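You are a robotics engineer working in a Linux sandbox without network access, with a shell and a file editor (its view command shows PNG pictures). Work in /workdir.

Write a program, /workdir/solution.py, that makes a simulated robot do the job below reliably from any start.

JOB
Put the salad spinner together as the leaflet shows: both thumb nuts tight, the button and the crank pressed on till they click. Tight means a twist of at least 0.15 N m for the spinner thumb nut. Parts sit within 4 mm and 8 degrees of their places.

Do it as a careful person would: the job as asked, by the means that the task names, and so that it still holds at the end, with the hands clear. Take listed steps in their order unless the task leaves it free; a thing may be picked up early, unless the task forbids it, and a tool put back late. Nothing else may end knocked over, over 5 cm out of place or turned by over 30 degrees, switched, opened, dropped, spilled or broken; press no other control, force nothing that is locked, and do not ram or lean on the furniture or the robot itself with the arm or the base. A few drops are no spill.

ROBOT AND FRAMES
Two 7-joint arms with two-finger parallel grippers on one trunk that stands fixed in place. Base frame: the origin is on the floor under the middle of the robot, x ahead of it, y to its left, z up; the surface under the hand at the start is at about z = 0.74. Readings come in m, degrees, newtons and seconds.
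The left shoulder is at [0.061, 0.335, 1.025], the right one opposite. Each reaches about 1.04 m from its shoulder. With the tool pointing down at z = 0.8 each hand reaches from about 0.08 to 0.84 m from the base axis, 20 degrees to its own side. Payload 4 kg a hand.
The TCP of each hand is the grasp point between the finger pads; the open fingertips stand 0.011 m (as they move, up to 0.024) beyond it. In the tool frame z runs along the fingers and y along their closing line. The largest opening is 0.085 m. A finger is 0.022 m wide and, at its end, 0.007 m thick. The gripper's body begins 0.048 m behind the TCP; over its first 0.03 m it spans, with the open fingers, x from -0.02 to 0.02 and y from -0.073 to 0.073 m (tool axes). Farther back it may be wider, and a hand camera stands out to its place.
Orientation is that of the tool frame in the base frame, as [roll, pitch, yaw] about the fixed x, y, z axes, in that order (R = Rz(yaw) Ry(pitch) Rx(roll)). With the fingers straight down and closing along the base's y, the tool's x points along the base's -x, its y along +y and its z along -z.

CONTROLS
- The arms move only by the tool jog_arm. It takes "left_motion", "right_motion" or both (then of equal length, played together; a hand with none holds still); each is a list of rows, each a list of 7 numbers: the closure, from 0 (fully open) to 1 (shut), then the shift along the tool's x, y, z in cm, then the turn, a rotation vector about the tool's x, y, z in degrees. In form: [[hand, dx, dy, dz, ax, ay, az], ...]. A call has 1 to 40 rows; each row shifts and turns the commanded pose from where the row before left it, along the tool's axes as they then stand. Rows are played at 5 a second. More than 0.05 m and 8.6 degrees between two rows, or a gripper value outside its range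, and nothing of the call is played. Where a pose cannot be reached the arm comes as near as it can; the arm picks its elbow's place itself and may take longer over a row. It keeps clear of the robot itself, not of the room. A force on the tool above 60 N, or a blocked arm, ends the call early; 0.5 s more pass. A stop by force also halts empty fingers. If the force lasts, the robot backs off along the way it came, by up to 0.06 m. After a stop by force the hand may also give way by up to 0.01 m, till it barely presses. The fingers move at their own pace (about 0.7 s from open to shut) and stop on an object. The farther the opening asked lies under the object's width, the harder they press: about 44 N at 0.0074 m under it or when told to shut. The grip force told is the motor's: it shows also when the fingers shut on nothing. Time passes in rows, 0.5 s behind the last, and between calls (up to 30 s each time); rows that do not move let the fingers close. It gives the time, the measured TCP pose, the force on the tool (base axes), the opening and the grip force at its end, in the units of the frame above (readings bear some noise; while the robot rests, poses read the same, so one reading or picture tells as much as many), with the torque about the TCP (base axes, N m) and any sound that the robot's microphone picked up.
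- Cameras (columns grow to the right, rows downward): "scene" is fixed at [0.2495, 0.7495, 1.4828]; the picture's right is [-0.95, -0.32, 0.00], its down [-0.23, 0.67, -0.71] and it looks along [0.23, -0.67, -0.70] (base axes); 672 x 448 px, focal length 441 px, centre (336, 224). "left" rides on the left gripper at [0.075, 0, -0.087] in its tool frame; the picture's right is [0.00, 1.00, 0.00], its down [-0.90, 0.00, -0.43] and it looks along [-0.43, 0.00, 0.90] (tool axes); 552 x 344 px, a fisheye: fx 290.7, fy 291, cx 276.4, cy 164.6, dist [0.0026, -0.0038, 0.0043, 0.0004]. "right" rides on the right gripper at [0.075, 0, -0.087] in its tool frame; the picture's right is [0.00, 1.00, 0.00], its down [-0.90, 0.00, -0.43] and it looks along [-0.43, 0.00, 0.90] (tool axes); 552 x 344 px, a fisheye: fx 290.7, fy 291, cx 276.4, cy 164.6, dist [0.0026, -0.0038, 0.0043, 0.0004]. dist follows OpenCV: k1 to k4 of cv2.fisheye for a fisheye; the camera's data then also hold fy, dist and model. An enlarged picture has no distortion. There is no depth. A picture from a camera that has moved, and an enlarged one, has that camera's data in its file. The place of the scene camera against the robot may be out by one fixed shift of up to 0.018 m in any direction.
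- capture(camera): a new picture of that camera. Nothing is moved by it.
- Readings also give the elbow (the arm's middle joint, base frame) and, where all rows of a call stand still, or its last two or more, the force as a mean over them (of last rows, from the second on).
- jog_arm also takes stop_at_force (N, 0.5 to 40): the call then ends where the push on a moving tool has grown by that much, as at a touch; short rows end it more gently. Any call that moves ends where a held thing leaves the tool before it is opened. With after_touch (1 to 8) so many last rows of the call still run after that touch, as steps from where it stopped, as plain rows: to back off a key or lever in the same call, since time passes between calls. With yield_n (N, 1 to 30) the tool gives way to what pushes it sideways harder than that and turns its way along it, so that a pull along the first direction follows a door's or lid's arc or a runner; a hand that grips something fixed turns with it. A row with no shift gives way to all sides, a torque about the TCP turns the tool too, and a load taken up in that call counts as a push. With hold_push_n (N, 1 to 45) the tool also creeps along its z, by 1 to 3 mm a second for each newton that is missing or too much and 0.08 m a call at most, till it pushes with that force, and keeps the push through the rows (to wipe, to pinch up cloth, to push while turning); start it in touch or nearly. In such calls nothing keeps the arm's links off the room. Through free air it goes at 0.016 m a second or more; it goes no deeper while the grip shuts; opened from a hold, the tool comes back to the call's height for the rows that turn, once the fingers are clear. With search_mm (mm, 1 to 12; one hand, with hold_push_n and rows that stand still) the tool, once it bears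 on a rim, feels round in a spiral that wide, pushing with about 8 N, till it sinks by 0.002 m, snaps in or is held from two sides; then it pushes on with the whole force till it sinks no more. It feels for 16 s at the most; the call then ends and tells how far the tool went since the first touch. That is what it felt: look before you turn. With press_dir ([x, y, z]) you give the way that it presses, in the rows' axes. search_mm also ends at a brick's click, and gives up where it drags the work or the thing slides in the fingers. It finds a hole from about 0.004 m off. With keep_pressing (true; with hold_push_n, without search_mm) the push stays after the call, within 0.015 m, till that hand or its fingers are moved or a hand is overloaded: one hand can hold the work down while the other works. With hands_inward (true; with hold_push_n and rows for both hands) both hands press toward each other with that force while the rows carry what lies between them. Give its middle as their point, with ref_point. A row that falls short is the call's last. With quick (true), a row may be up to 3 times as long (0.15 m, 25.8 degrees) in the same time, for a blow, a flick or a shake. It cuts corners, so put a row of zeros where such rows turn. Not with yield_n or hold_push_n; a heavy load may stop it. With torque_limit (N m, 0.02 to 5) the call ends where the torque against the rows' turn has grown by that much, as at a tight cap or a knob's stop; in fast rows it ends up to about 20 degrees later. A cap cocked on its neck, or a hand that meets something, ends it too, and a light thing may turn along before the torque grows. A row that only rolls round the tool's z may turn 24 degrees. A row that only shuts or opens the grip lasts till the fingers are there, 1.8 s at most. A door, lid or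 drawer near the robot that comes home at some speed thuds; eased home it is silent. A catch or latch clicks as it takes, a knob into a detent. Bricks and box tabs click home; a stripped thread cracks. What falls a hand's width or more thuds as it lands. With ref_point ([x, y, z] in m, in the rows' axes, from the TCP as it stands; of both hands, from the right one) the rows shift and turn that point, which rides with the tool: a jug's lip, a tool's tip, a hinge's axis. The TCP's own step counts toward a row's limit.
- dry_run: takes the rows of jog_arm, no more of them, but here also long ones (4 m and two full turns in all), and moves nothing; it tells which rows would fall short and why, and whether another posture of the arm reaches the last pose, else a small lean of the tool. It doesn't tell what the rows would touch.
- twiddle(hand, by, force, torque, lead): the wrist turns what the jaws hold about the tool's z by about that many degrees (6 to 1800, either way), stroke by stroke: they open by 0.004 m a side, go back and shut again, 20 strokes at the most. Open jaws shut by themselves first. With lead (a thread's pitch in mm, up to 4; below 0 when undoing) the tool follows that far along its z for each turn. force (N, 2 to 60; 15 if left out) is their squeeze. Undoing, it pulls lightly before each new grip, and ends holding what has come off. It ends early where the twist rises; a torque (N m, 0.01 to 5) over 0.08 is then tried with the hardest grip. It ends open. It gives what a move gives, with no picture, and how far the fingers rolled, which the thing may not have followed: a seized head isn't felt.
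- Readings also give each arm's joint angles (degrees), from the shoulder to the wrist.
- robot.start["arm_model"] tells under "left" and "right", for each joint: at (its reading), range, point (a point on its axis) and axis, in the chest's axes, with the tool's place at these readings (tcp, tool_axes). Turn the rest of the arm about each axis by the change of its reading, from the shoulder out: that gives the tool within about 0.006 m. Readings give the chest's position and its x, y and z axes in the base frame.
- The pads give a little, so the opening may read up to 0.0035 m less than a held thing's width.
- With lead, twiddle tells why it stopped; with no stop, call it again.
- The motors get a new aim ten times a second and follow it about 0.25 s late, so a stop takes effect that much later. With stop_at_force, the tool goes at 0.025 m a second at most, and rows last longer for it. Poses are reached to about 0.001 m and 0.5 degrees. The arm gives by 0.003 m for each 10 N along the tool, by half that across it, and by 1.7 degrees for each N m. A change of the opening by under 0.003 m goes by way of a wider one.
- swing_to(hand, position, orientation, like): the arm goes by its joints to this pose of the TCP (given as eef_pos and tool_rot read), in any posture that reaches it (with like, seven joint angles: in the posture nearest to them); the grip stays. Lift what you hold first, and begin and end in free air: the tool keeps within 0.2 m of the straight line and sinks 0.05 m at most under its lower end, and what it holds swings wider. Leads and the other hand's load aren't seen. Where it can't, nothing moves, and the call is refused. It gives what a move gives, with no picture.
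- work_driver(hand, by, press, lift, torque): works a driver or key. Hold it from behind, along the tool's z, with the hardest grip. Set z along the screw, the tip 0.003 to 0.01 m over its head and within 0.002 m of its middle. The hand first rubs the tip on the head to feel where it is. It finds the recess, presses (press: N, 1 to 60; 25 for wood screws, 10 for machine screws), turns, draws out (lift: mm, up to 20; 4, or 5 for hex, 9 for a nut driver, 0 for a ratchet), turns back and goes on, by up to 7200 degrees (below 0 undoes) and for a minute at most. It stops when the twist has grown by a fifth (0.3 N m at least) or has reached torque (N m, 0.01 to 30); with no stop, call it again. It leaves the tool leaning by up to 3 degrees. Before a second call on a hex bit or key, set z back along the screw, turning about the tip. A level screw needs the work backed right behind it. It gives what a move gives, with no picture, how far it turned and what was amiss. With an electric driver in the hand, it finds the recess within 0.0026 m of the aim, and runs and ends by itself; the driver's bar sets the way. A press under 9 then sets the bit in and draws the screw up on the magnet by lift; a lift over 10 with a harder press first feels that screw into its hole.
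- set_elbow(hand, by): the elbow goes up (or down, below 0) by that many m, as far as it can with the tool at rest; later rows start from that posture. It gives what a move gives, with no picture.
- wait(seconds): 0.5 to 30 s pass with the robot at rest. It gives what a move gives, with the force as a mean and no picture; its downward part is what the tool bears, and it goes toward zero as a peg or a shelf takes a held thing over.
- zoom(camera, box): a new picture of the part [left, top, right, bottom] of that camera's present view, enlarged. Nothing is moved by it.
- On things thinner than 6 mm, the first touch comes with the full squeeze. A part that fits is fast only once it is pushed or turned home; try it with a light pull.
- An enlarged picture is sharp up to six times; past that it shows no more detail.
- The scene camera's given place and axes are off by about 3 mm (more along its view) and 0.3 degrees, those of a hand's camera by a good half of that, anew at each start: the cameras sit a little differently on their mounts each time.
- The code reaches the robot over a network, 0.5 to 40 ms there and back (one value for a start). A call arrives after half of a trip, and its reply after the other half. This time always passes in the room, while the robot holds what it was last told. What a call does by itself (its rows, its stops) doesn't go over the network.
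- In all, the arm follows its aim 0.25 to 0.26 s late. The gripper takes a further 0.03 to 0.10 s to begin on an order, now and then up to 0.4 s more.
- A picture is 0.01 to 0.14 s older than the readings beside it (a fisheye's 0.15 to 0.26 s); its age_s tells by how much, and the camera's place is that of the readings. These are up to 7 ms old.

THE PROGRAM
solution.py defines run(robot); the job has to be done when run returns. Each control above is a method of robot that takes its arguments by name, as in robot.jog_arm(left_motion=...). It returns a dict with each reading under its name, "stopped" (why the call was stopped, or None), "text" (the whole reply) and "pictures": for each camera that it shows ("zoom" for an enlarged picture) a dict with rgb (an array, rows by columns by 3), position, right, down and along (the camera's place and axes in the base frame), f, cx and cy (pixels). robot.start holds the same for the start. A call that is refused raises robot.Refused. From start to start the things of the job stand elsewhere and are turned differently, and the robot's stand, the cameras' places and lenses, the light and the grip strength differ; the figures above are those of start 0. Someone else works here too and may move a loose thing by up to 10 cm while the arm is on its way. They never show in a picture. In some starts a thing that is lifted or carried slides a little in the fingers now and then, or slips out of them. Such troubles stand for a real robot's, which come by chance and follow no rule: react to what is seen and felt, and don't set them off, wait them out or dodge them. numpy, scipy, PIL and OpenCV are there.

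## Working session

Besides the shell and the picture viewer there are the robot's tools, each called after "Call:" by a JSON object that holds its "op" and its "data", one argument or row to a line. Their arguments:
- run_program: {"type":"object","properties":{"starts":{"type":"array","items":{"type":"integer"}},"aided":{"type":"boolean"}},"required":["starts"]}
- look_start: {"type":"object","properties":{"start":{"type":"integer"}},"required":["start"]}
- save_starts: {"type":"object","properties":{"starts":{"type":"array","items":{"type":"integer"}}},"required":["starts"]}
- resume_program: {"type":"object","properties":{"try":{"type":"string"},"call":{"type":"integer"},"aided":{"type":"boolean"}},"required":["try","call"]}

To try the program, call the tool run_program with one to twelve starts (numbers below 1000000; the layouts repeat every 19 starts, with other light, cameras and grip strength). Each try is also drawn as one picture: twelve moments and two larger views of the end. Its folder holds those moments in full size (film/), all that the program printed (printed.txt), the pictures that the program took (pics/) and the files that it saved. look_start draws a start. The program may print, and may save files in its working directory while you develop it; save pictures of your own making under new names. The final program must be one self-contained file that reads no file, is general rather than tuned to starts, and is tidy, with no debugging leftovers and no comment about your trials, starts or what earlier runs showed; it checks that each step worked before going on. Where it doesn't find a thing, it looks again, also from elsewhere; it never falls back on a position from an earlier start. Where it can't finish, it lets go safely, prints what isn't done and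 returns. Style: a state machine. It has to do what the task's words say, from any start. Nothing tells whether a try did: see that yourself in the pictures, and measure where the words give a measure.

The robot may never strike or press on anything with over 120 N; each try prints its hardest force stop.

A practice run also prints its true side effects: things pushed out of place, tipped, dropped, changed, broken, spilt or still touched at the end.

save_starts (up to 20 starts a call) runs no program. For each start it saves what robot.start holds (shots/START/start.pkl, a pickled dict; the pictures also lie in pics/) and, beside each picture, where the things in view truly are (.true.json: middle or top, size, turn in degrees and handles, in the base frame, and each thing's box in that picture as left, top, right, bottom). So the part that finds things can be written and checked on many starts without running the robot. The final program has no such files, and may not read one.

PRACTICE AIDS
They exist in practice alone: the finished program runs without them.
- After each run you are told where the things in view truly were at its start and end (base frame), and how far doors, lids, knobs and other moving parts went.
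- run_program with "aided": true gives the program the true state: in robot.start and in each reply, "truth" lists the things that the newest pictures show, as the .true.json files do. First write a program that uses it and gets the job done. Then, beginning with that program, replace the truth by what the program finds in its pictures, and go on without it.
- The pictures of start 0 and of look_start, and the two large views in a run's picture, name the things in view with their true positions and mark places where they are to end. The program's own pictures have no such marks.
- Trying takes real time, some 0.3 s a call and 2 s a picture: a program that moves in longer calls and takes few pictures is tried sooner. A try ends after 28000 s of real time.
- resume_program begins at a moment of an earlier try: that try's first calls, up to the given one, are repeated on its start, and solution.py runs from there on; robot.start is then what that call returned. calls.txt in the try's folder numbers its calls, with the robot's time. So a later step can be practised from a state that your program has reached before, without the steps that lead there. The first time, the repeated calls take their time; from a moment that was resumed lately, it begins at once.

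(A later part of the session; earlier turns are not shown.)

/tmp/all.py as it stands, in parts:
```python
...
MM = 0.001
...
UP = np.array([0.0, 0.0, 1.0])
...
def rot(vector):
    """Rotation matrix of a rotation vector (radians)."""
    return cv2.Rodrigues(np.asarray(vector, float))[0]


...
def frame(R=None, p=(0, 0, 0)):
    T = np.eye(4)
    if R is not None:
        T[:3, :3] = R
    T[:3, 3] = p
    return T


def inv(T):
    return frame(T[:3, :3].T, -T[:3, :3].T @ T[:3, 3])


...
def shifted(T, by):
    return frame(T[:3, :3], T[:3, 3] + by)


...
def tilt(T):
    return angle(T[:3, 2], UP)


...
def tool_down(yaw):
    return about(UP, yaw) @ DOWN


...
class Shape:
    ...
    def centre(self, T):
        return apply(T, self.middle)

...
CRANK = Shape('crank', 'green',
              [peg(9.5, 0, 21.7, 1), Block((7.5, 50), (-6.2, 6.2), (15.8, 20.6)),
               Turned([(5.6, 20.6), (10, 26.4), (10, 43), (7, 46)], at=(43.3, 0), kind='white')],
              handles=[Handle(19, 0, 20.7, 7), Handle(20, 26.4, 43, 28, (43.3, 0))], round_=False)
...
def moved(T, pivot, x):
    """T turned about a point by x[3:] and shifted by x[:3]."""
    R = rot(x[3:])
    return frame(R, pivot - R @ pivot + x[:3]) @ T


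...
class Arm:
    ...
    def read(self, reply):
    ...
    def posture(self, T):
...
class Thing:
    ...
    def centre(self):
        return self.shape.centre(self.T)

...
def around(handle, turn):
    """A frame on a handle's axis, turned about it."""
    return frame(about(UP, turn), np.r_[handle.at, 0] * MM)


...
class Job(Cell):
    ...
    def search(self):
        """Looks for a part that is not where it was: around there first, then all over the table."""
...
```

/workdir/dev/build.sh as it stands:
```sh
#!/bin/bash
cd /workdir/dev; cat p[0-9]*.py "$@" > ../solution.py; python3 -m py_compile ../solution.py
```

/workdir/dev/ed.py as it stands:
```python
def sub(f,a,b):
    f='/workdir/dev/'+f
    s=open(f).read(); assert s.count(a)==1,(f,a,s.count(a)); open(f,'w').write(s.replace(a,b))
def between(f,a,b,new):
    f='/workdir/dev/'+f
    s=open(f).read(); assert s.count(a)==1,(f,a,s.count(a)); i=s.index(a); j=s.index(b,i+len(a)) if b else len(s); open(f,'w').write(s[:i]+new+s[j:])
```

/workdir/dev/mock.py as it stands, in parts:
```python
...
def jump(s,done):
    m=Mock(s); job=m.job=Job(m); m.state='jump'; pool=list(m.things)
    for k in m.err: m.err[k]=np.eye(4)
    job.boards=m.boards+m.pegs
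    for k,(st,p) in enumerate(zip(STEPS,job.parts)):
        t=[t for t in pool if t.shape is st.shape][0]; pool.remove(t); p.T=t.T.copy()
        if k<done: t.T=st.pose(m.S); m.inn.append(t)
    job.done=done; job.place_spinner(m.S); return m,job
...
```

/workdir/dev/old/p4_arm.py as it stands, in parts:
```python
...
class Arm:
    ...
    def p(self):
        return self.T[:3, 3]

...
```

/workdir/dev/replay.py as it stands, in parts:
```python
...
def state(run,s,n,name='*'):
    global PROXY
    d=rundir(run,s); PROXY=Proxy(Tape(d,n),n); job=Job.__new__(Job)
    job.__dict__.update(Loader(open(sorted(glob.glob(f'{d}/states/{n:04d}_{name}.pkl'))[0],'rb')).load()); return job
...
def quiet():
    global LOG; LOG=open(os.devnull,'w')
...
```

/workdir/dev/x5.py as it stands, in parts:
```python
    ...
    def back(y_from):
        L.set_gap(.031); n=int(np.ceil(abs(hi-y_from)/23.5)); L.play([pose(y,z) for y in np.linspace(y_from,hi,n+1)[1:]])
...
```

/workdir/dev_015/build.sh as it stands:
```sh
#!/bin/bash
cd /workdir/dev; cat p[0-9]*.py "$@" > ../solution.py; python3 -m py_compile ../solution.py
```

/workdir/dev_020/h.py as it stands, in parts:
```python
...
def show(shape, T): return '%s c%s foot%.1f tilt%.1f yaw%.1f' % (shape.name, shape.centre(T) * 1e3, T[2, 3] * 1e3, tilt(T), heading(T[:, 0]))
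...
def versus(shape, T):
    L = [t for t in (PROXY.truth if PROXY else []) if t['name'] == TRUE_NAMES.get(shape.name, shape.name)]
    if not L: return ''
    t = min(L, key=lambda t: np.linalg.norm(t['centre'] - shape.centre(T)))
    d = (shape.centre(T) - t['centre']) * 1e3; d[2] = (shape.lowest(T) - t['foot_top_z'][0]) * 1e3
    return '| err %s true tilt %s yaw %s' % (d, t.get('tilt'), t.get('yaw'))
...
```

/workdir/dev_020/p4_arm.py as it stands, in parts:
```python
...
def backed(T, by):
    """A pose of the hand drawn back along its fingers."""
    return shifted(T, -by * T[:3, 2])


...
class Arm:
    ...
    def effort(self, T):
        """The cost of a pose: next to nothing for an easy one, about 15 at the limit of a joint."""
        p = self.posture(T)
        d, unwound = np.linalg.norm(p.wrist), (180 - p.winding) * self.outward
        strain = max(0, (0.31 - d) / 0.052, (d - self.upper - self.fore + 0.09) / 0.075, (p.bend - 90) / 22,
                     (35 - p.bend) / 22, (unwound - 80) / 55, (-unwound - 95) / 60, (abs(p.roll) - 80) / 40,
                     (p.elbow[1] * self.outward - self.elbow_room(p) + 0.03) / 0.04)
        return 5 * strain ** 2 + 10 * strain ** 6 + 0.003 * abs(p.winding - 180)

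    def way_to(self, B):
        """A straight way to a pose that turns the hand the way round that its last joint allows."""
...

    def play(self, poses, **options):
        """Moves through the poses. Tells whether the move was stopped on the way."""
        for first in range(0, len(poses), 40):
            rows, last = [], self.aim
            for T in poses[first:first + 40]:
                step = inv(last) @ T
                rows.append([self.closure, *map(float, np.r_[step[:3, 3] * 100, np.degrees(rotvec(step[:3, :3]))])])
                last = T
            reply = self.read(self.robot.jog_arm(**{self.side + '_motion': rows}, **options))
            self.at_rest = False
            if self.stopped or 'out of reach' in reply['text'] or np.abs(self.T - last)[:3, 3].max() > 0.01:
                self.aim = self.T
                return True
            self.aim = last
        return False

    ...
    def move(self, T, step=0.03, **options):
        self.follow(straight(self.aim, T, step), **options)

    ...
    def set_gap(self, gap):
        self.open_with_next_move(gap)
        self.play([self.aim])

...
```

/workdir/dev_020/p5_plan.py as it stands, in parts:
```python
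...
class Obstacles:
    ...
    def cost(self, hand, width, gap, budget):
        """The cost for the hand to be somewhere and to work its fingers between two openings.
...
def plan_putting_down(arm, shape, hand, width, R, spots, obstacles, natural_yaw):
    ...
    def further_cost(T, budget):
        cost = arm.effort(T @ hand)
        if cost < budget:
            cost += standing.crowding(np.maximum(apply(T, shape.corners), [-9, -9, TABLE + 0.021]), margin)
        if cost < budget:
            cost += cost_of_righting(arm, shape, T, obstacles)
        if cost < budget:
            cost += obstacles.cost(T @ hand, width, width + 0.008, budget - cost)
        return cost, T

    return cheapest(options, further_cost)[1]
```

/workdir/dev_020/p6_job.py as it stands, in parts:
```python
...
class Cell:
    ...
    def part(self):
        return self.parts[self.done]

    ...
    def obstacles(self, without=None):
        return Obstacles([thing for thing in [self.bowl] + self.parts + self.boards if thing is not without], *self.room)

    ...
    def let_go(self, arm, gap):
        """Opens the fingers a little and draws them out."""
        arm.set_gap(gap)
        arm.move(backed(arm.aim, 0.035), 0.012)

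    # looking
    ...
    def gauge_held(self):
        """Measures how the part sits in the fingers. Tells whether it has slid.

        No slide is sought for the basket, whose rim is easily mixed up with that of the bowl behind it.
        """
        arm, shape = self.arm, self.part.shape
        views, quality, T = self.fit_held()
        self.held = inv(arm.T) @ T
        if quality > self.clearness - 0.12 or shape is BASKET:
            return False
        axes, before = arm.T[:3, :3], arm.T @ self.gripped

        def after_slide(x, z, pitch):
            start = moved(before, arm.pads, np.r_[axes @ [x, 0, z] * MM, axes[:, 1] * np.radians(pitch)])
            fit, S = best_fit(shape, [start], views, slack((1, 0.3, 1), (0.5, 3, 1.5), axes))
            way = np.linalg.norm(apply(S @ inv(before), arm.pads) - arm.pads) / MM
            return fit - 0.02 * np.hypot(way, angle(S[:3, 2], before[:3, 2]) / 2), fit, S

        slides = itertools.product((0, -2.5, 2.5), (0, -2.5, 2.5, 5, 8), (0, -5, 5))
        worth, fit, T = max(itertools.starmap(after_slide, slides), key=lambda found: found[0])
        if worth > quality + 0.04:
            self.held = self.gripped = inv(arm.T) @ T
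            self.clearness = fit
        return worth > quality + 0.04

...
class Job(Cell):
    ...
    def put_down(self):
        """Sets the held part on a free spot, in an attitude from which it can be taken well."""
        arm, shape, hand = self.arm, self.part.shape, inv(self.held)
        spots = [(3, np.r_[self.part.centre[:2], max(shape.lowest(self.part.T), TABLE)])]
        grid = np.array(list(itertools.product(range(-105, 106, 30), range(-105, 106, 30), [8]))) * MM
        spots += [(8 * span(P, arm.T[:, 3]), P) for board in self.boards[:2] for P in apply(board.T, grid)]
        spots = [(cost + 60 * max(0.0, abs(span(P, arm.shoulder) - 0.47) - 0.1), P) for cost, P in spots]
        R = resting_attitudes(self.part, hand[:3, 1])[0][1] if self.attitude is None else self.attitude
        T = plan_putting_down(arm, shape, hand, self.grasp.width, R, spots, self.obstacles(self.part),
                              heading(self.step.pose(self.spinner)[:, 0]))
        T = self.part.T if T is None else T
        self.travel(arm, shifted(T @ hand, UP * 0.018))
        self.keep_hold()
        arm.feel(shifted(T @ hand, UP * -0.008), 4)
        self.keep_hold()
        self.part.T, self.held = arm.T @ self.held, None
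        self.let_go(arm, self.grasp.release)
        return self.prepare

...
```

```bash
cd /workdir/dev; cat > /tmp/w5.py <<'EOF'
exec(open('/workdir/dev/replay.py').read())
import re
quiet()
np.set_printoptions(precision=2,suppress=True,linewidth=170)
job=state(20,30,942,'put_down'); arms=dict(l=job.left,r=job.right); print(job.left.wrist,job.left.upper,job.left.fore)
best={}
for d in sorted(glob.glob('/workdir/runs/01[6-9]_*')+glob.glob('/workdir/runs/020_*')):
    if not os.path.exists(d+'/log.txt'): continue
    for l in open(d+'/log.txt'):
        if l.startswith('=='): st=' '.join(l.split()[1:2]+l.split()[-3:-2])
        m=re.search(r's ([lr]) jog.*?\[([^]]*)\] yaw(\S+) \[([^]]*)\].* j7 (\S+)',l)
        if m:
            f=lambda t:np.array(t.split(),float); arm=arms[m[1]]
            T=frame(rot(np.radians(np.r_[f(m[4]),0]))@tool_down(float(m[3])),f(m[2])/1e3); p=arm.posture(T)
            w=p.wrist+arm.shoulder; key=(d.split('/')[-1],st,'body' in l)
            v=(np.hypot(*w[:2]),*w,p.bearing*arm.outward,p.fold,p.roll)
            if key not in best or v<best[key]: best[key]=v
for k,v in sorted(best.items(),key=lambda kv:kv[1])[:22]: print(k,np.array(v))
print([k for k in best if k[2]])
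EOF
python3 /tmp/w5.py
```

```text
0.30950008077543373 0.4207965779328534 0.31442674822603756
('020_start21', '6 find', False) [  0.08   0.05   0.06   1.34 -90.69  95.08 -18.85]
('020_start29', '10 find', False) [  0.13   0.13   0.03   1.33 -79.36  99.01 -19.09]
('019_start5', '6 find', False) [  0.14   0.13   0.04   1.33 -78.31  97.8  -19.02]
('019_start6', '10 find', False) [  0.14   0.1   -0.1    1.34 -85.11  87.17  19.07]
('019_start7', '7 take', False) [  0.15   0.14   0.04   1.08 -74.75 132.17  73.05]
('019_start7', '7 put_down', False) [  0.17   0.16   0.04   1.08 -70.93 130.7   72.69]
('020_start34', '5 search', False) [  0.17   0.15  -0.09   1.33 -78.26  88.73  18.77]
('020_start21', '6 take', False) [  0.17   0.17   0.01   1.24 -71.4  111.82 -11.2 ]
('019_start7', '0 survey', False) [  0.18   0.18   0.02   1.32 -68.78 106.02  21.27]
('020_start30', '4 take', False) [  0.19   0.19  -0.     1.2  -68.66 117.4  -23.52]
('020_start29', '5 find', False) [  0.19   0.18   0.06   1.33 -66.12 109.83  18.93]
('020_start30', '4 carry', False) [  0.2    0.2   -0.02   1.17 -65.81 121.13 -25.28]
('020_start19', '10 find', False) [  0.2    0.2    0.03   1.34 -65.42 104.3   18.19]
('018_start12', '0 survey', False) [  0.21   0.17   0.11   1.32 -63.39 118.23  20.24]
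('019_start12', '0 survey', False) [  0.21   0.17   0.11   1.32 -63.28 118.08  20.46]
('020_start1', '9 find', False) [  0.21   0.18   0.11   1.34 -61.7  115.6   17.91]
('020_start23', '5 take', False) [  0.22   0.22  -0.02   1.21 -62.65 116.76 -13.82]
('019_start5', '6 search', False) [  0.22   0.22   0.04   1.34 -66.72  92.98 -17.92]
('019_start18', '0 survey', False) [  0.22   0.19   0.11   1.32 -59.66 116.09  20.86]
('020_start23', '5 carry', False) [  0.22   0.22  -0.03   1.21 -61.46 117.13 -13.91]
('019_start6', '10 take', False) [  0.23   0.22  -0.05   1.23 -67.   103.93  10.48]
('020_start28', '6 find', False) [  0.23   0.2   -0.1    1.35 -57.96 110.73   0.4 ]
[('019_start6', '0 find', True), ('020_start30', '12 put_down', True), ('020_start30', '12 recover', True), ('020_start30', '12 give_up', True)]
```

```bash
cd /workdir/dev; awk '/put_down call 942/{p=1} p{print; n++} n>26{exit}' ../runs/020_start30/log.txt | cut -c1-330
```

```text
== 12 crank put_down call 942
    plan_putting_down crank c[ 466.  -309.9  765.7] foot752.4 tilt21.5 yaw-140.0
  #943 1222s r jog_1  [ 459.4 -279.   811.1] yaw119.7 [25.5 15.1] F [ 0.1 -0.1 -0.4] Mz-0.05 gap20.3/24N j7 -16 el [ 37 -28 131] 
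  #944 1224s r jog_7  [ 455.4 -283.2  816.6] yaw169.6 [16.5  6.3] F [0.6 0.4 0.2] Mz-0.02 gap20.3/24N j7 26 el [ 31 -29 136] 
  #945 1226s r jog_7  [ 451.3 -288.5  829.2] yaw-140.3 [ 7.5 -2.8] F [-1.5 -0.1  0.4] Mz0.03 gap20.3/23N j7 63 el [ 26 -30 140] 
  #946 1228s r jog_6  [ 449.6 -292.8  836.5] yaw-97.0 [  0.  -10.6] F [-0.3  0.1  0.7] Mz-0.02 gap20.3/24N j7 84 el [ 23 -30 141] 
  #947 1230s r jog_6  [ 445.3 -297.2  828.7] yaw-53.7 [ -7.2 -18.3] F [ 0.6 -0.4  0.5] Mz0.00 gap20.3/24N j7 95 el [ 22 -25 141] 
  #948 1232s r jog_6  [ 442.4 -301.8  810.7] yaw-11.1 [-15.4 -26.1] F [-0.4  0.2 -1. ] Mz-0.01 gap20.3/24N j7 114 el [ 20 -11 135] 
  #949 1234s r set_ by=0.3 [ 442.6 -301.8  811.1] yaw-11.2 [-15.4 -26.1] F [-0.7  0.4  0.2] Mz0.00 gap20.3/24N j7 155 el [ 21 -14 137] right hand out of reach, approached as far as the arm can: row 1
  #950 1236s r jog_6  [ 440.5 -306.3  812.4] yaw31.8 [-23.1 -33.9] F [-0.8  0.2  0.2] Mz0.02 gap20.3/24N j7 156 el [ 16   0 128] 
  #951 1237s r set_ by=0.3 [ 440.4 -306.3  812.3] yaw31.6 [-23.1 -34. ] F [-0.1 -0.1  0.9] Mz0.02 gap20.3/24N j7 175 el [ 18  -3 130] right hand out of reach, approached as far as the arm can: row 1
  #952 1238s r jog_6  [ 439.1 -307.1  811.6] yaw56.3 [-28.1 -38. ] F [0.8 0.1 0.3] Mz-0.02 gap20.3/24N j7 176 el [ 13   3 122] right hand out of reach, approached as far as the arm can: row 4 (row 4: joint 4, 7 at its end (1 is at the shoulder); short by 0.003 m and 4.0 degrees)
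   TROUBLE 12 put_down the right arm could not reach far enough
== 12 crank recover call 952
== 12 crank put_down call 952
    plan_putting_down crank c[ 466.  -309.9  765.7] foot752.4 tilt21.5 yaw-140.0
  #953 1240s r jog_5  [ 439.3 -308.8  811.4] yaw83.5 [-32.6 -42.6] F [-1.  -0.3  0.2] Mz0.00 gap20.3/24N j7 176 el [  8   8 113] right hand out of reach, approached as far as the arm can: row 5 (row 5: joint 4, 7 at its end (1 is at the shoulder); short by 0.004 m and 7.0 degrees)
   TROUBLE 12 put_down the right arm could not reach far enough
== 12 crank recover call 953
== 12 crank put_down call 953
    plan_putting_down crank c[ 466.  -309.9  765.7] foot752.4 tilt21.5 yaw-140.0
  #954 1241s r jog_1  [ 438.5 -308.5  813.5] yaw83.3 [-32.7 -42.5] F [-0.1 -0.3 -0.4] Mz0.03 gap20.3/24N j7 174 el [  8   8 113] 
  #955 1244s r jog_5  [ 433.1 -313.   812. ] yaw117.9 [-38.1 -49.1] F [ 0.3 -0.2  0.2] Mz-0.02 gap20.3/24N j7 176 el [ 0  9 97] 
  #956 1244s r set_ by=0.3 [ 433.1 -312.9  812. ] yaw117.9 [-38.1 -49.1] F [ 0.3 -0.3  0.8] Mz0.00 gap20.3/25N j7 176 el [ 0  9 97] right hand out of reach, approached as far as the arm can: row 1
  #957 1246s r jog_4 stop=7 [ 432.2 -314.   796.2] yaw117.9 [-38.1 -49.1] F [0.1 0.2 0.4] Mz-0.01 gap20.3/24N j7 169 el [-1  8 93] 
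  #958 1251s r jog_27 stop=4 [ 433.3 -314.3  776.4] yaw117.7 [-38.2 -49.3] F [-0.4  0.3  0.4] Mz-0.04 gap20.3/24N j7 169 el [-1  7 93] stopped in row 23 (right hand): the force on the tool changed by as much as was asked; the commanded pose now lies on the row's line, as far along as the tool got
  #959 1252s r jog_1  [ 433.3 -314.4  776.4] yaw117.7 [-38.2 -49.3] F [ 0.5 -0.7  0.6] Mz0.00 gap27.8/0N j7 169 el [-1  7 93] 
```

```bash
cd /workdir/dev; cat > /tmp/ed1.py <<'EOF'
from ed import *
sub('p4_arm.py',"(abs(p.roll) - 80) / 40,","(abs(p.roll) - 62) / 30,")
sub('p4_arm.py','''    def play(self, poses, **options):''','''    def effort_on_way(self, T):
        """By how much the hardest pose on the way to T is harder than its two ends."""
        efforts = [self.effort(P) for P in self.way_to(T)]
        return max(efforts) - max(efforts[0], efforts[-1])

    def play(self, poses, **options):''')
sub('p5_plan.py','''            cost += obstacles.cost(T @ hand, width, width + 0.008, budget - cost)
        return cost, T
''','''            cost += obstacles.cost(T @ hand, width, width + 0.008, budget - cost)
        if cost < budget:
            cost += arm.effort_on_way(T @ hand)
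        return cost, T
''')
sub('p6_job.py','''        """Opens the fingers a little and draws them out."""
        arm.set_gap(gap)
        arm.move(backed(arm.aim, 0.035), 0.012)
''','''        """Opens the fingers a little and draws them out; upward, where the arm cannot go back."""
        arm.set_gap(gap)
        try:
            arm.move(backed(arm.aim, 0.035), 0.012)
        except OutOfReach:
            arm.move(shifted(arm.aim, UP * 0.035), 0.012)
''')
sub('p6_job.py','''        T = self.part.T if T is None else T
''','''        if T is None:
            T = self.part.T
            self.part.failed.append((T @ hand)[:3, :3])
''')
EOF
cp /tmp/ed1.py ./_e.py; python3 _e.py; rm _e.py; python3 /tmp/w4.py | tail -19; awk '/== 12 crank prepare/{p=1} p{print}' ../runs/020_start33/log.txt | grep -v '#' | cut -c1-220 | tail -32
```

```text
chosen [0.315 0.152 0.763] [-0.843  0.271 -0.464] natural -179.93089898230815 59.99999999993999
0 102 [ 15.655   0.775   4.498   8.839   0.      0.      1.543   0.497  -0.19  -15.     66.     83.     53.     79.    308.   ]
20 122 [ 15.336   7.858   3.902   2.032   0.      0.      1.543   0.436   0.181  26.     73.     63.     66.     74.    290.   ]
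40 142 [ 12.146   5.045   3.302   2.144   0.      0.      1.655   0.346   0.182  33.     76.     56.     57.     85.    290.   ]
60 162 [ 11.782   3.632   2.702   3.904   0.      0.      1.543   0.315   0.152  37.     83.     37.     48.    102.    289.   ]
80 -178 [108.469   5.67    2.102  37.51    0.184   0.     63.003   0.317  -0.189  18.     70.     73.     14.     98.    326.   ]
100 -158 None
120 -138 None
140 -118 None
160 -98 None
180 -78 [ 41.862   7.698   0.     21.912  10.577   0.      1.675   0.315  -0.399  52.     62.    135.    -59.     53.    319.   ]
200 -58 [ 13.865   3.934   0.      8.387   0.      0.      1.544   0.376  -0.369  55.     64.    140.    -81.     55.    308.   ]
220 -38 [ 17.387   1.094   0.298  13.238   0.      0.      2.757   0.406  -0.249  68.     63.    137.    -85.     59.    313.   ]
240 -18 [ 24.024  15.067   0.898   6.516   0.      0.      1.543   0.496   0.271  78.     83.     37.    -63.     81.     36.   ]
260 2 [ 28.366  15.586   1.498   9.739   0.      0.      1.543   0.316   0.362  93.     78.     49.    -67.     74.     31.   ]
280 22 [ 55.418  15.586   2.098  36.191   0.      0.      1.543   0.316   0.362  91.     68.     79.    -91.     56.     14.   ]
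300 42 None
320 62 [ 64.123   0.54    3.298  36.436   0.      0.     23.85    0.526  -0.28  -32.     61.    111.     81.     63.    326.   ]
340 82 [ 22.65    0.895   3.898  15.239   0.      0.      2.618   0.527  -0.19  -19.     63.     98.     70.     68.    315.   ]
    best_fit[after_slide] q0.44 crank c[452.3 -60.3 924.9] foot903.1 tilt3.8 yaw179.0 | err [-2.7 -1.3  4.5] true tilt 3 yaw -98.0
    best_fit[after_slide] q0.54 crank c[452.7 -60.4 922.7] foot900.3 tilt1.9 yaw178.7 | err [-2.3 -1.4  2. ] true tilt 3 yaw -98.0
    best_fit[after_slide] q0.51 crank c[452.8 -60.3 924.7] foot899.6 tilt6.4 yaw178.8 | err [-2.2 -1.3  0.6] true tilt 3 yaw -98.0
    best_fit[after_slide] q0.50 crank c[451.1 -59.6 920.1] foot898.7 tilt4.6 yaw179.4 | err [-3.9 -0.6 -0. ] true tilt 3 yaw -98.0
    best_fit[after_slide] q0.49 crank c[450.7 -59.3 920.4] foot897.9 tilt1.5 yaw179.1 | err [-4.3 -0.3 -0.4] true tilt 3 yaw -98.0
    best_fit[after_slide] q0.48 crank c[452.4 -60.3 923. ] foot899.5 tilt1.7 yaw179.1 | err [-2.6 -1.3  1.2] true tilt 3 yaw -98.0
    best_fit[after_slide] q0.46 crank c[449.7 -58.8 918.3] foot897.6 tilt6.4 yaw179.6 | err [-5.3  0.2 -1.5] true tilt 3 yaw -98.0
    best_fit[after_slide] q0.42 crank c[450.1 -59.  917.4] foot894.6 tilt0.6 yaw179.5 | err [-4.9 -0.  -3.5] true tilt 3 yaw -98.0
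    best_fit[after_slide] q0.43 crank c[451.1 -59.5 919.7] foot895.0 tilt5.3 yaw179.4 | err [-3.9 -0.5 -3.9] true tilt 3 yaw -98.0
    best_fit[after_slide] q0.38 crank c[449.6 -58.7 914.3] foot892.9 tilt4.4 yaw179.7 | err [-5.4  0.3 -5.9] true tilt 3 yaw -98.0
    best_fit[after_slide] q0.28 crank c[456.2 -62.5 923.5] foot900.9 tilt1.3 yaw178.8 | err [ 1.2 -3.5  2.7] true tilt 3 yaw -98.0
    best_fit[after_slide] q0.61 crank c[456.5 -62.7 926.6] foot902.0 tilt4.8 yaw178.9 | err [ 1.5 -3.7  3.3] true tilt 3 yaw -98.0
    best_fit[after_slide] q0.37 crank c[455.9 -62.2 920.9] foot899.2 tilt4.0 yaw178.7 | err [ 0.9 -3.2  0.5] true tilt 3 yaw -98.0
    best_fit[after_slide] q0.53 crank c[456.  -62.5 925.7] foot902.1 tilt1.8 yaw179.0 | err [ 1.  -3.5  3.8] true tilt 3 yaw -98.0
    best_fit[after_slide] q0.59 crank c[457.8 -63.5 927.9] foot902.6 tilt7.7 yaw179.7 | err [ 2.8 -4.5  3.3] true tilt 3 yaw -98.0
    best_fit[after_slide] q0.54 crank c[455.4 -62.  923.3] foot903.0 tilt7.5 yaw179.2 | err [ 0.4 -3.   3.7] true tilt 3 yaw -98.0
    best_fit[after_slide] q0.27 crank c[456.1 -62.4 920.6] foot897.7 tilt0.5 yaw178.8 | err [ 1.1 -3.4 -0.4] true tilt 3 yaw -98.0
    best_fit[after_slide] q0.33 crank c[457.  -62.8 922.6] foot898.6 tilt3.0 yaw178.9 | err [ 2.  -3.8  0.1] true tilt 3 yaw -98.0
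    best_fit[after_slide] q0.38 crank c[455.5 -62.  918.1] foot896.6 tilt4.5 yaw178.7 | err [ 0.5 -3.  -2.2] true tilt 3 yaw -98.0
    best_fit[after_slide] q0.42 crank c[455.3 -61.9 918.5] foot895.9 tilt1.3 yaw178.8 | err [ 0.3 -2.9 -2.3] true tilt 3 yaw -98.0
    best_fit[after_slide] q0.37 crank c[456.5 -62.6 920.4] foot896.1 tilt4.1 yaw178.7 | err [ 1.5 -3.6 -2.6] true tilt 3 yaw -98.0
    best_fit[after_slide] q0.32 crank c[454.2 -61.3 916.2] foot895.5 tilt6.5 yaw178.9 | err [-0.8 -2.3 -3.6] true tilt 3 yaw -98.0
    best_fit[after_slide] q0.34 crank c[454.4 -61.2 915.1] foot892.0 tilt0.2 yaw179.4 | err [-0.6 -2.2 -6. ] true tilt 3 yaw -98.0
    best_fit[after_slide] q0.35 crank c[455.6 -62.  917.5] foot892.9 tilt5.1 yaw179.1 | err [ 0.6 -3.  -6. ] true tilt 3 yaw -98.0
    best_fit[after_slide] q0.35 crank c[453.5 -60.8 913.1] foot891.9 tilt5.0 yaw179.5 | err [-1.5 -1.8 -6.9] true tilt 3 yaw -98.0
    best_fit[take_aim] q0.71 covered lid c[477.9  -7.3 860.8] foot832.9 tilt0.1 yaw-90.4 | err [-0.1 -0.3 21.8] true tilt 0 yaw -92.0
    best_fit[gauge_seat] q0.68 orange crank gear c[476.8 -61.  863.1] foot843.1 tilt0.1 yaw-90.4 | err [-0.2 -0.   0. ] true tilt 3 yaw 15.0
== 12 crank check call 962
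    best_fit[gauge_spinner] q0.81 covered lid c[478.7  -7.6 861. ] foot833.1 tilt0.1 yaw-90.0 | err [-0.3  0.4 22. ] true tilt 0 yaw -92.0
    best_fit[gauge_spinner] q0.81 covered lid c[478.7  -7.6 861. ] foot833.1 tilt0.1 yaw-90.0 | err [-0.3  0.4 22. ] true tilt 0 yaw -92.0
    best_fit[sits] q0.38 crank c[456.1 -61.5 893.8] foot870.5 tilt1.0 yaw180.0 | err [-0.9 -2.5  1.3] true tilt 1 yaw -98.0
== 13 crank finish call 970
```

```bash
cd /workdir/dev; cat p2_shapes.py
```

```text
# ---------------------------------------------------------------- the parts

class Handle(NamedTuple):
    """An upright stretch of a part that the fingers can close on, and the height for the fingertips on it."""
    width: float
    low: float
    high: float
    tips: float
    at: tuple = (0, 0)
    flat: bool = False


class Shape:
    """A rigid thing. Its frame has the origin in the middle of its foot, and z upward as it sits in the spinner.

    bodies: convex pieces whose outlines show. Their kind is 'plain', 'toothed' (the outline is ragged),
        'white' (not of the thing's colour) or 'faint' (the outline is of no use).
    edges: further edges on its upper side, or on its foot.
    solids: what the hand has to keep clear of, where that differs from the bodies.
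    socket: whether a blind hole in the foot is all that tells its two ends apart.
    piece_of: the shapes that it is a piece of.
    """

    def __init__(self, name, colour, bodies, edges=(), solids=None, handles=(), round_=True, socket=False,
                 piece_of=()):
        self.name, self.colour, self.bodies, self.edges = name, colour, bodies, list(edges)
        self.solids = bodies if solids is None else solids
        self.handles, self.round, self.socket, self.piece_of = handles, round_, socket, (self, *piece_of)
        self.corners = np.vstack([body.corners for body in self.solids + bodies] + self.edges)
        low, high = self.corners.min(0), self.corners.max(0)
        self.height, self.middle = high[2], (low + high) / 2
        self.size = 2 * np.linalg.norm(self.corners - self.middle, axis=1).max()
        self.small = self.size < 0.1

    def centre(self, T):
        return apply(T, self.middle)

    def lowest(self, T):
        return apply(T, self.corners)[:, 2].min()

    def flipped(self, T):
        return T @ frame(about([1, 0, 0], 180), [0, 0, self.height])


def gear(name, colour, radius, bore):
    bodies = [peg(radius, 0, 7.4, kind='toothed'), peg(7.5, 7.4, 17.3)]
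    return Shape(name, colour, bodies, [ring(7.5, 17.3), ring(bore, 17.3), ring(bore, 0), ring(radius - 1.1, 7.2)],
                 handles=[Handle(15, 7.4, 17.3, 9.5)])


STUDS = [(-56, 0), (13, 17)]
LID_PEGS = ([peg(4.5, 10, 30.5, at=at) for at in STUDS] + [peg(3, 30.5, 46, 1, at=at) for at in STUDS]
            + [peg(3, 10, 25.7, 0.6, at=(x, 0)) for x in (22, 54)] + [peg(9.5, 10, 17, at=(-24, 0))])

BOWL = Shape('bowl', None, [peg(2.5, 3, 16, 0.8)], [ring(85, 100), ring(82.2, 100)],
             [peg(85, 0, 100, bore=82), peg(85, 0, 3), peg(2.5, 0, 16)])
BUSH = Shape('pivot bush', 'dark', [peg(8, 0, 16, 1)], [ring(7, 16), ring(8, 15), ring(8, 0), ring(3, 0)],
             handles=[Handle(16, 0, 15, 7.5)], socket=True)
BASKET = Shape('basket', None, [peg(14, 2.5, 17.5)], [ring(75.5, 78), ring(73, 78), ring(14, 17.5), ring(62, 2.5)],
               [peg(75.5, 0, 78, bore=72.5), peg(75, 0, 2.5), peg(14, 0, 17.5)], [Handle(28, 2.5, 17.5, 6.5)])
DISC = Shape('drive disc', 'yellow', [peg(76.6, 5.8, 8.2), peg(12, 8.2, 17.5), peg(4.5, 17.5, 42, 1.8)],
             solids=[peg(72.5, 0, 6), peg(76.6, 5.8, 8.2), peg(12, 8.2, 17.5), peg(4.5, 17.5, 42)],
             handles=[Handle(9, 17.5, 40, 20)])
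LID = Shape('lid', 'green', LID_PEGS, [ring(88, 22), ring(85, 22), ring(7, 17, (-24, 0))],
            LID_PEGS + [peg(88, 7, 22, bore=85), peg(85, 0, 10)],
            [Handle(9, 10, 30.5, 14.5, STUDS[1])], round_=False)
LID_OUTLINE = Shape('lid', 'green', [peg(88, 8, 22)])
PINION = gear('red pinion', 'red', 10.2, 5)
IDLER = gear('blue idler gear', 'blue', 12, 3.65)
CRANK_GEAR = Shape('orange crank gear', 'orange',
                   [peg(20, 0, 7, kind='toothed'), peg(9, 7, 18), peg(5.5, 18, 40, 1.6)],
                   [ring(9, 18), ring(3.9, 40), ring(3.6, 0), ring(19, 6.9)], handles=[Handle(11, 18, 38.4, 21.5)])
PLUNGER = Shape('brake plunger', 'purple', [peg(6.5, 0, 17.7), peg(4, 17.7, 36, 1)], [ring(3, 36)],
                handles=[Handle(8, 17.7, 35, 20.5), Handle(13, 0, 17.7, 9)])
COVER = Shape('gear cover', None, [Block((-67, 79), (-26, 26), (0, 23), kind='faint')],
              [rectangle((-67, 79), (-26, 26), 23), ring(4.85, 23, (-24, 0)), ring(6, 23, (54, 0))]
              + [ring(3.65, 23, at) for at in STUDS],
              handles=[Handle(52, 0, 23, 9, (6, 0), flat=True)], round_=False)
NUT = Shape('thumb nut', 'dark', [peg(12.3, 3, 14)], [ring(12.2, 14), ring(3.5, 14), ring(3.5, 0)],
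            handles=[Handle(25, 3, 14, 7)])
BUTTON = Shape('brake button', 'red', [peg(8, 0, 14, 1)], [ring(7, 14), ring(8, 0), ring(4.2, 0)],
               handles=[Handle(16, 0, 13, 6)], socket=True)
CRANK = Shape('crank', 'green',
              [peg(9.5, 0, 21.7, 1), Block((7.5, 50), (-6.2, 6.2), (15.8, 20.6)),
               Turned([(5.6, 20.6), (10, 26.4), (10, 43), (7, 46)], at=(43.3, 0), kind='white')],
              handles=[Handle(19, 0, 20.7, 7), Handle(20, 26.4, 43, 28, (43.3, 0))], round_=False)
CRANK_AT_REST = about([0, 1, 0], 21.5)

STUD = Shape('stud', None, [peg(3, 34, 46, 1)], [ring(2, 46)], piece_of=[LID])
BARE_LID = Shape('bare lid', None, LID_PEGS, LID.edges, round_=False, piece_of=[LID])
COVERED_LID = Shape('covered lid', None, [], LID.edges[:2] + [edge + UP * 10.7 * MM for edge in COVER.edges],
                    round_=False, piece_of=[LID, COVER])

BOARD_PEGS = [peg(3.5, 8, 24, at=(-110, -125)), peg(3, 8, 24, at=(-50, -125)), peg(10, 8, 18, at=(90, -122)),
              peg(5.5, 8, 24, at=(100, 62)), peg(7.5, 8, 24, at=(100, 19))]
BOARD = Shape('board', None, [Block((-150, 150), (-160, 160), (0, 8), kind='faint')],
              [rectangle((-150, 150), (-160, 160), 8)], round_=False)
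PEGS = Shape('pegs', None, BOARD_PEGS, round_=False)

LOOKALIKES = {BUSH: NUT, NUT: BUSH, PINION: BUTTON, BUTTON: PINION}


class Step(NamedTuple):
    """One step of the leaflet.

    seat: where the part's foot goes, in the spinner's frame (the bowl's foot, x along the lid's row of gears).
    entry, rest: how far above that the part first meets what it goes on, and where it comes to rest by itself.
    onto: what it goes on, with its place, where that is worth measuring by itself.
    finish: 'screw' or 'press' where setting the part down is not all.
    """
    shape: Shape
    seat: tuple
    entry: float
    rest: float = 0.0
    onto: tuple = None
    finish: str = None
    turn: float = 0.0

    def pose(self, spinner):
        return spinner @ frame(about(UP, self.turn), np.array(self.seat) * MM)


LID_HEIGHT = 93
STEPS = [
    Step(BUSH, (0, 0, 4), 12),
    Step(BASKET, (0, 0, 7), 13),
    Step(DISC, (0, 0, 79), 7, onto=(BASKET, (0, 0, 7))),
    Step(LID, (0, 0, LID_HEIGHT), 21, onto=(DISC, (0, 0, 79))),
    Step(PINION, (0, 0, 103), 18, onto=(DISC, (0, 0, 79))),
    Step(IDLER, (22, 0, 103), 16),
    Step(CRANK_GEAR, (54, 0, 103), 16),
    Step(PLUNGER, (-24, 0, 103), 7),
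    Step(COVER, (0, 0, 103.7), 19),
    *(Step(NUT, (*at, 127), 12, 6, (STUD, (*at, LID_HEIGHT)), 'screw') for at in STUDS),
    Step(BUTTON, (-24, 0, 131), 8, 1.3, (PLUNGER, (-24, 0, 103)), 'press'),
    Step(CRANK, (54, 0, 128.5), 14.5, 3.8, (CRANK_GEAR, (54, 0, 103)), 'press', -90),
]


def finger_blocks(gap):
    """The two fingers with their links, in the tool's frame (gap in metres)."""
    h, t = gap / MM / 2, reach_of_tips(gap) / MM
    blocks = []
    for s in (-1, 1):
        blocks += [Block((-11, 11), (s * h, s * (h + 7)), (t - 37.5, t)),
                   Block((-9, 9), (s * (h + 7), s * (h + 14)), (t - 37.5, t - 7)),
                   Block((-14, 14), (s * (h + 1), s * (h + 22)), (t - 52, t - 30)),
                   Block((-20, 20), (s * (h + 1), s * (h + 34)), (t - 62, t - 41)),
                   Block((-20, 20), (0, s * (64 + h / 4.5)), (-95, -48))]
    return blocks


def reach_of_tips(gap):
    """How far the fingertips stand beyond the TCP at an opening."""
    return float(np.interp(gap, [0, 0.025, 0.0425, 0.059, 0.073, 0.085], [24, 23.8, 22, 18.9, 15, 10.6])) * MM


WRIST_SKIN = np.vstack([peg(39, -150, -78).skin(0.015), peg(48, -330, -150).skin(0.025),
                        Block((57, 94), (-16, 16), (-106, -72)).skin(0.008),
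                        Block((40, 85), (-48, 48), (-185, -145)).skin(0.025)])
WRIST_MARGIN = np.full(len(WRIST_SKIN), 0.012)


@functools.lru_cache(None)
def hand_skin(shut, opened):
    """Points all over the hand (in the tool's frame) as it works between two openings, and a margin for each."""
    blocks = zip(finger_blocks(opened) + finger_blocks(shut)[::5], [2.5, 3.5, 5, 7, 10] * 2 + [2.5] * 2)
    P = np.vstack([block.skin(step * MM) for block, step in blocks] + [WRIST_SKIN])
    return P, np.clip(0.0065 - 0.06 * P[:, 2], 0.005, 0.02)
```

```bash
cd /workdir/dev; awk '/== 12 crank prepare/{p=1} p{print}' ../runs/020_start33/log.txt | grep -v after_slide | grep -v 'zoom\|wait' | cut -c1-170 | awk '/== 12 crank take/{n++} n>=1' | grep -v 'jog_[3-9] *\[' | tail -62
```

```text
== 12 crank take call 935
  #939 1198s r set_ by=0.3 [ 548.5 -476.   808.9] yaw-76.6 [-4.2 10. ] F [-0.8 -0.6  0.2] Mz0.01 gap32.9/0N j7 108 el [ 36 -43 131] right hand out of reach, approached as
  #940 1199s r jog_1 stop=7 [ 548.8 -476.3  806.7] yaw-76.6 [-4.2 10.6] F [-0.4  0.5 -0.2] Mz0.00 gap32.9/0N j7 108 el [ 36 -43 130] 
    best_fit[take] q0.78 crank c[ 559.  -506.   757.4] foot743.9 tilt21.3 yaw-48.4 | err [-0.  -0.  16.5] true tilt 22 yaw 42.0
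  #943 1201s r jog_3 stop=5.0 [ 548.4 -479.3  795.1] yaw-76.5 [-3.7 10. ] F [ 1.  -0.2  0.1] Mz-0.01 gap32.9/0N j7 108 el [ 36 -43 130] 
  #944 1204s r jog_11 stop=5.0 [ 545.  -479.3  774.5] yaw-76.5 [-3.7 10. ] F [-0.1  0.6  0.4] Mz-0.02 gap32.9/0N j7 108 el [ 37 -43 129] 
  #945 1204s r jog_1  [ 545.  -479.3  774.5] yaw-76.5 [-3.7 10. ] F [0.7 0.2 1. ] Mz0.01 gap19.0/23N j7 108 el [ 37 -43 129] 
    best_fit[fit_held] q0.76 crank c[ 559.5 -506.1  757.3] foot744.3 tilt22.2 yaw-49.0 | err [ 0.5 -0.1 16. ] true tilt 22 yaw 41.0
== 12 crank carry call 948
  #949 1208s r jog_1  [ 543.7 -478.8  816.6] yaw-76.5 [-3.7 10. ] F [0.4 0.6 0.5] Mz0.02 gap19.0/23N j7 109 el [ 35 -43 131] 
== 12 crank fit call 952
    best_fit[fit_held] q0.59 crank c[454.4 -61.4 924.1] foot901.2 tilt0.4 yaw178.8 | err [-0.6 -2.4  3.2] true tilt 3 yaw -98.0
    best_fit[take_aim] q0.71 covered lid c[477.9  -7.3 860.8] foot832.9 tilt0.1 yaw-90.4 | err [-0.1 -0.3 21.8] true tilt 0 yaw -92.0
    best_fit[gauge_seat] q0.68 orange crank gear c[476.8 -61.  863.1] foot843.1 tilt0.1 yaw-90.4 | err [-0.2 -0.   0. ] true tilt 3 yaw 15.0
  #956 1215s r jog_1  [488.2 -67.5 929.1] yaw150.3 [10.6 17.4] F [ 0.  -0.4  0.2] Mz0.01 gap19.0/23N j7 -39 el [ 30 -19 134] 
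  #957 1216s r jog_4 stop=5.0 [489.6 -67.6 919. ] yaw150.8 [10.4 17.6] F [-0.5  0.  -0.5] Mz0.00 gap19.0/23N j7 -38 el [ 30 -19 134] 
  #958 1217s r jog_3 stop=5.0 [490.  -69.1 914.1] yaw150.7 [10.5 18.1] F [ 1.1  1.  -0.3] Mz-0.02 gap19.0/23N j7 -37 el [ 31 -19 133] 
  #959 1222s r jog_19 stop=5.0 [489.2 -68.3 897.1] yaw150.2 [10.2 17.9] F [-1.4 -0.7  3.2] Mz0.05 gap19.0/22N j7 -37 el [ 31 -19 133] heard: snap
  #960 1223s r jog_13 stop=5.0 [489.4 -68.5 897.1] yaw150.3 [10.3 17.9] F [1.  0.8 1.2] Mz-0.02 gap19.0/23N j7 -37 el [ 31 -19 133] stopped in row 4 (right hand): the for
  #961 1224s r jog_1  [489.4 -69.1 897.2] yaw150.3 [10.3 17.9] F [-0.2  1.2  0.1] Mz0.01 gap27.2/0N j7 -37 el [ 31 -19 133] 
== 12 crank check call 962
  #963 1226s r jog_1  [497.6 -75.2 958.8] yaw150.3 [10.3 17.8] F [ 0.6 -0.1  0.4] Mz-0.02 gap27.2/0N j7 -40 el [ 30 -20 135] 
  #965 1229s r jog_1  [ 486.   -83.2 1040.7] yaw-179.9 [-0.2 -0.4] F [ 0.6 -0.6  0.6] Mz-0.02 gap85.3/0N j7 -24 el [ 20 -22 140] 
    best_fit[gauge_spinner] q0.81 covered lid c[478.7  -7.6 861. ] foot833.1 tilt0.1 yaw-90.0 | err [-0.3  0.4 22. ] true tilt 0 yaw -92.0
    best_fit[gauge_spinner] q0.81 covered lid c[478.7  -7.6 861. ] foot833.1 tilt0.1 yaw-90.0 | err [-0.3  0.4 22. ] true tilt 0 yaw -92.0
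    best_fit[sits] q0.38 crank c[456.1 -61.5 893.8] foot870.5 tilt1.0 yaw180.0 | err [-0.9 -2.5  1.3] true tilt 1 yaw -98.0
== 13 crank finish call 970
```

```bash
cd /workdir/dev; cat > _e.py <<'EOF'
from ed import *
sub('p6_job.py','''        axes, before = arm.T[:3, :3], arm.T @ self.gripped

        def after_slide(x, z, pitch):
            start = moved(before, arm.pads, np.r_[axes @ [x, 0, z] * MM, axes[:, 1] * np.radians(pitch)])
            fit, S''','''        axes, before, handle = arm.T[:3, :3], arm.T @ self.gripped, self.grasp.handle

        def after_slide(start):
            fit, S''')
sub('p6_job.py','''        slides = itertools.product((0, -2.5, 2.5), (0, -2.5, 2.5, 5, 8), (0, -5, 5))
        worth, fit, T = max(itertools.starmap(after_slide, slides), key=lambda found: found[0])
''','''        slides = [moved(before, arm.pads, np.r_[axes @ [x, 0, z] * MM, axes[:, 1] * np.radians(pitch)])
                  for x, z, pitch in itertools.product((0, -2.5, 2.5), (0, -2.5, 2.5, 5, 8), (0, -5, 5))]
        if not (shape.round or handle.flat):
            slides += [before @ around(handle, turn) @ inv(around(handle, 0)) for turn in range(-20, 21, 2)]
        worth, fit, T = max(map(after_slide, slides), key=lambda found: found[0])
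''')
EOF
python3 _e.py; rm _e.py; cat > /tmp/w6.py <<'EOF'
exec(open('/workdir/dev/replay.py').read())
quiet()
job=state(20,33,952,'fit'); print(job.clearness); r=job.gauge_held(); T=job.arm.T@job.held
print(r,job.clearness,show(CRANK,T),versus(CRANK,T))
EOF
python3 /tmp/w6.py
```

```text
0.7579461512494983
True 0.7937126218849108 crank c[454.7 -58.8 923.7] foot901.5 tilt2.2 yaw171.8 | err [-0.3  0.2  3.2] true tilt 3 yaw -98.0
```

```bash
cd /workdir/dev; ./build.sh h.py; cat > /tmp/s10.py <<'EOF'
from mock import *
for s,d in [(3,0),(6,0),(16,0),(7,7),(8,7),(13,7),(4,9),(4,10),(6,9),(6,10),(3,4),(3,5),(6,5),(11,5),(16,5),(11,6),(3,12),(5,12),(0,12),(1,12),(11,12)][int(sys.argv[1])::2]:
    m,job=jump(s,d); st=job.prepare; seq=[]; t0=time.time()
    for i in range(24):
        m.state=n=st.__name__; p=job.part
        try: st=st()
        except Trouble as e: seq.append('T:'+str(e)); st=job.recover
        if n=='put_down': seq.append('put %d,%d t%d'%(*(p.centre[:2]*1e3),tilt(p.T)))
        if n=='fit': seq.append('fit'); break
    print(s,p.shape.name,seq,'%.0fs'%(time.time()-t0),flush=True)
EOF
(timeout 570 ./py /tmp/s10.py 0 > /tmp/o0.txt 2>&1 &  timeout 570 ./py /tmp/s10.py 1 > /tmp/o1.txt 2>&1; wait); cat /tmp/o0.txt /tmp/o1.txt | grep -v 'prepare' | cut -c1-200 | tail -50
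```

```text
3 pivot bush ['put 299,462 t87', 'put 299,462 t87', 'put 425,409 t88', 'put 575,350 t12', 'fit'] 9s
16 pivot bush ['put 491,167 t89', 'put 523,287 t12', 'fit'] 7s
8 brake plunger ['put 446,-500 t90', 'T:the fingers did not close well on the brake plunger', 'put 626,-409 t0', 'fit'] 10s
4 thumb nut ['fit'] 3s
6 thumb nut ['fit'] 3s
3 red pinion ['put 426,-350 t0', 'fit'] 5s
6 blue idler gear ['fit'] 3s
16 blue idler gear ['put 435,-299 t12', 'fit'] 4s
3 crank ['put 576,-289 t91', 'put 545,-139 t21', 'fit'] 17s
0 crank ['fit'] 2s
11 crank ['put 436,-339 t88', 'put 346,149 t21', 'fit'] 9s
6 pivot bush ['put 545,360 t24', 'fit'] 5s
7 brake plunger ['put 316,49 t89', 'put 316,49 t89', 'put 526,110 t0', 'fit'] 11s
13 brake plunger ['put 535,-329 t90', 'T:the fingers did not close well on the brake plunger', 'T:the fingers did not close well on the brake plunger', 'put 535,-269 t90', 'put 535,-269 t90', 'put 535
4 thumb nut ['fit'] 3s
6 thumb nut ['fit'] 4s
3 blue idler gear ['fit'] 3s
11 blue idler gear ['fit'] 2s
11 orange crank gear ['fit'] 3s
5 crank ['put 576,-369 t89', 'put 546,-339 t21', 'fit'] 18s
1 crank ['fit'] 4s
```

```bash
cd /workdir/dev; cat py; head -30 mock.py; head -20 lib.py; ls ../dev_020 | head -50 | tr '\n' ' '; grep '^13' /tmp/o1.txt
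```

```text
#!/bin/bash
rm -f /workdir/m.png; PYTHONPATH=/workdir/dev:$PYTHONPATH exec python3 "$@"
"""Crude offline stand-in for the robot: exercises the code paths and the planners."""
from lib import *
COL={'red':(190,40,35),'orange':(225,115,35),'yellow':(225,180,40),'green':(70,150,50),'blue':(45,95,175),'purple':(110,50,135),'dark':(42,42,46),None:(225,222,215)}
def layout(s):
    f=f'/tmp/layout{s}.pkl'
    if os.path.exists(f): return pickle.load(open(f,'rb'))
    tr={}
    for c in ('scene','left','right'):
        for t in json.load(open(f'/workdir/shots/{s}/pics/000_{c}.true.json'))['things']:
            if not any(k[0]==t['name'] and span(v['centre'],t['centre'])<.004 for k,v in tr.items()): tr[t['name'],len(tr)]=t
    out=[]; d=load(s) if s in SS else None
    if d: CC=truecal(d); tr={(n,i):t for n,l in d['truth'].items() for i,t in enumerate(l)}
    for (n,_),t in tr.items():
        P=np.array(t['centre'])
        if 'board' in n: out.append((n,frame(about(UP,t['yaw']),[*P[:2],.74])))
        elif n in NAMES:
            sh=NAMES[n]; R=about(UP,t['yaw'])@about([0,1,0],t['tilt']) if not(sh is CRANK and t['tilt']>60) else about(UP,t['yaw'])@about([1,0,0],90)
            T=frame(R,P-R@sh.middle)
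            if d and (t['tilt'] or not sh.round):
                for u,got in d['looks']:
                    if u['name']==n and span(u['centre'],P)<.004: T=measure(sh,T,[mkview(e,CC[e[0]]) for e in got])[1]; T=T if t['tilt'] else levelled(sh,T); T=shifted(T,(P-sh.centre(T))*(sh is not CRANK))
            if not t['tilt']: T[2,3]=t['foot_top_z'][0]
            T=shifted(T,UP*max(0,.74-sh.lowest(T))); out.append((n,T))
    pickle.dump(out,open(f,'wb')); return out
class Mock:
    class Refused(Exception): pass
    def __init__(m,s,events=()):
        m.start=pickle.load(open(f'/workdir/shots/{s}/start.pkl','rb')); m.t=0; m.calls=0; m.pics=0; m.events=list(events); m.rng=np.random.default_rng(s)
        m.things=[]; m.boards=[]
        for n,T in layout(s):
import sys,glob,pickle,json,os,time
sys.path.insert(0,'/workdir')
src=''.join(open(f).read() for f in sorted(glob.glob('/workdir/dev/p[0-9]*.py')))
open('/tmp/all.py','w').write(src)
exec(compile(src,'/tmp/all.py','exec'))
np.set_printoptions(precision=1,suppress=True,linewidth=200)
def draw(view,items):
    im=view.rgb[...,::-1].copy()
    for shape,T in items:
        P,n,o,c=contour(shape,T,view)
        for (u,v),k in zip(view.project(P),o): cv2.circle(im,(int(u*16),int(v*16)),12,(255,0,255) if k else (255,255,0),-1,cv2.LINE_AA,4)
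    return im
def crop(view,im,P,size,out=200):
    u,v=view.project(P); s=size*view.scale(P)/out
    return cv2.warpAffine(im,np.array([[s,0,u-s*out/2],[0,s,v-s*out/2]]),(out,out),flags=cv2.WARP_INVERSE_MAP|cv2.INTER_LINEAR)
def sheet(ims,cols=3,scale=1,out='/workdir/m.png'):
    h=max(i.shape[0] for i in ims);w=max(i.shape[1] for i in ims)
    ims=[cv2.copyMakeBorder(i,0,h-i.shape[0],0,w-i.shape[1],0) for i in ims]
    while len(ims)%cols: ims.append(ims[0]*0)
    m=np.vstack([np.hstack(ims[i:i+cols]) for i in range(0,len(ims),cols)])
h.py p1_geo.py p2_shapes.py p3_vision.py p4_arm.py p5_plan.py p6_job.py 13 brake plunger ['put 535,-329 t90', 'T:the fingers did not close well on the brake plunger', 'T:the fingers did not close well on the brake plunger', 'put 535,-269 t90', 'put 535,-269 t90', 'put 535,-269 t91'] 21s
```

```bash
cd /workdir/dev; sed -i "s#glob.glob('/workdir/dev/p\[0-9\]\*.py')#glob.glob(os.environ.get('SRC','/workdir/dev')+'/p[0-9]*.py')#" lib.py; head -4 lib.py; (SRC=/workdir/dev_020 timeout 570 ./py /tmp/s10.py 0 > /tmp/o0.txt 2>&1 &  SRC=/workdir/dev_020 timeout 570 ./py /tmp/s10.py 1 > /tmp/o1.txt 2>&1; wait); cat /tmp/o0.txt /tmp/o1.txt | grep -v 'prepare' | grep put | cut -c1-250 | tail -50
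```

```text
import sys,glob,pickle,json,os,time
sys.path.insert(0,'/workdir')
src=''.join(open(f).read() for f in sorted(glob.glob(os.environ.get('SRC','/workdir/dev')+'/p[0-9]*.py')))
open('/tmp/all.py','w').write(src)
3 pivot bush ['put 575,350 t12', 'fit'] 3s
   WARN step 0 effort left 19 [   6.   55.  141. -120.   69.  337.] put_down
16 pivot bush ['put 491,167 t89', 'put 460,108 t12', 'fit'] 7s
8 brake plunger ['put 446,-500 t90', 'T:the fingers did not close well on the brake plunger', 'put 626,-409 t0', 'fit'] 10s
3 red pinion ['put 426,-350 t0', 'fit'] 4s
16 blue idler gear ['put 435,-299 t12', 'fit'] 4s
3 crank ['put 576,-349 t91', 'put 545,-139 t21', 'fit'] 16s
11 crank ['put 436,-339 t88', 'put 346,149 t21', 'fit'] 8s
6 pivot bush ['put 545,360 t24', 'fit'] 6s
7 brake plunger ['put 316,49 t89', 'put 526,110 t0', 'fit'] 9s
13 brake plunger ['put 535,-329 t90', 'T:the fingers did not close well on the brake plunger', 'T:the fingers did not close well on the brake plunger', 'put 565,-329 t90', 'put 626,-359 t12'] 18s
5 crank ['put 576,-369 t89', 'put 546,-339 t21', 'fit'] 18s
```

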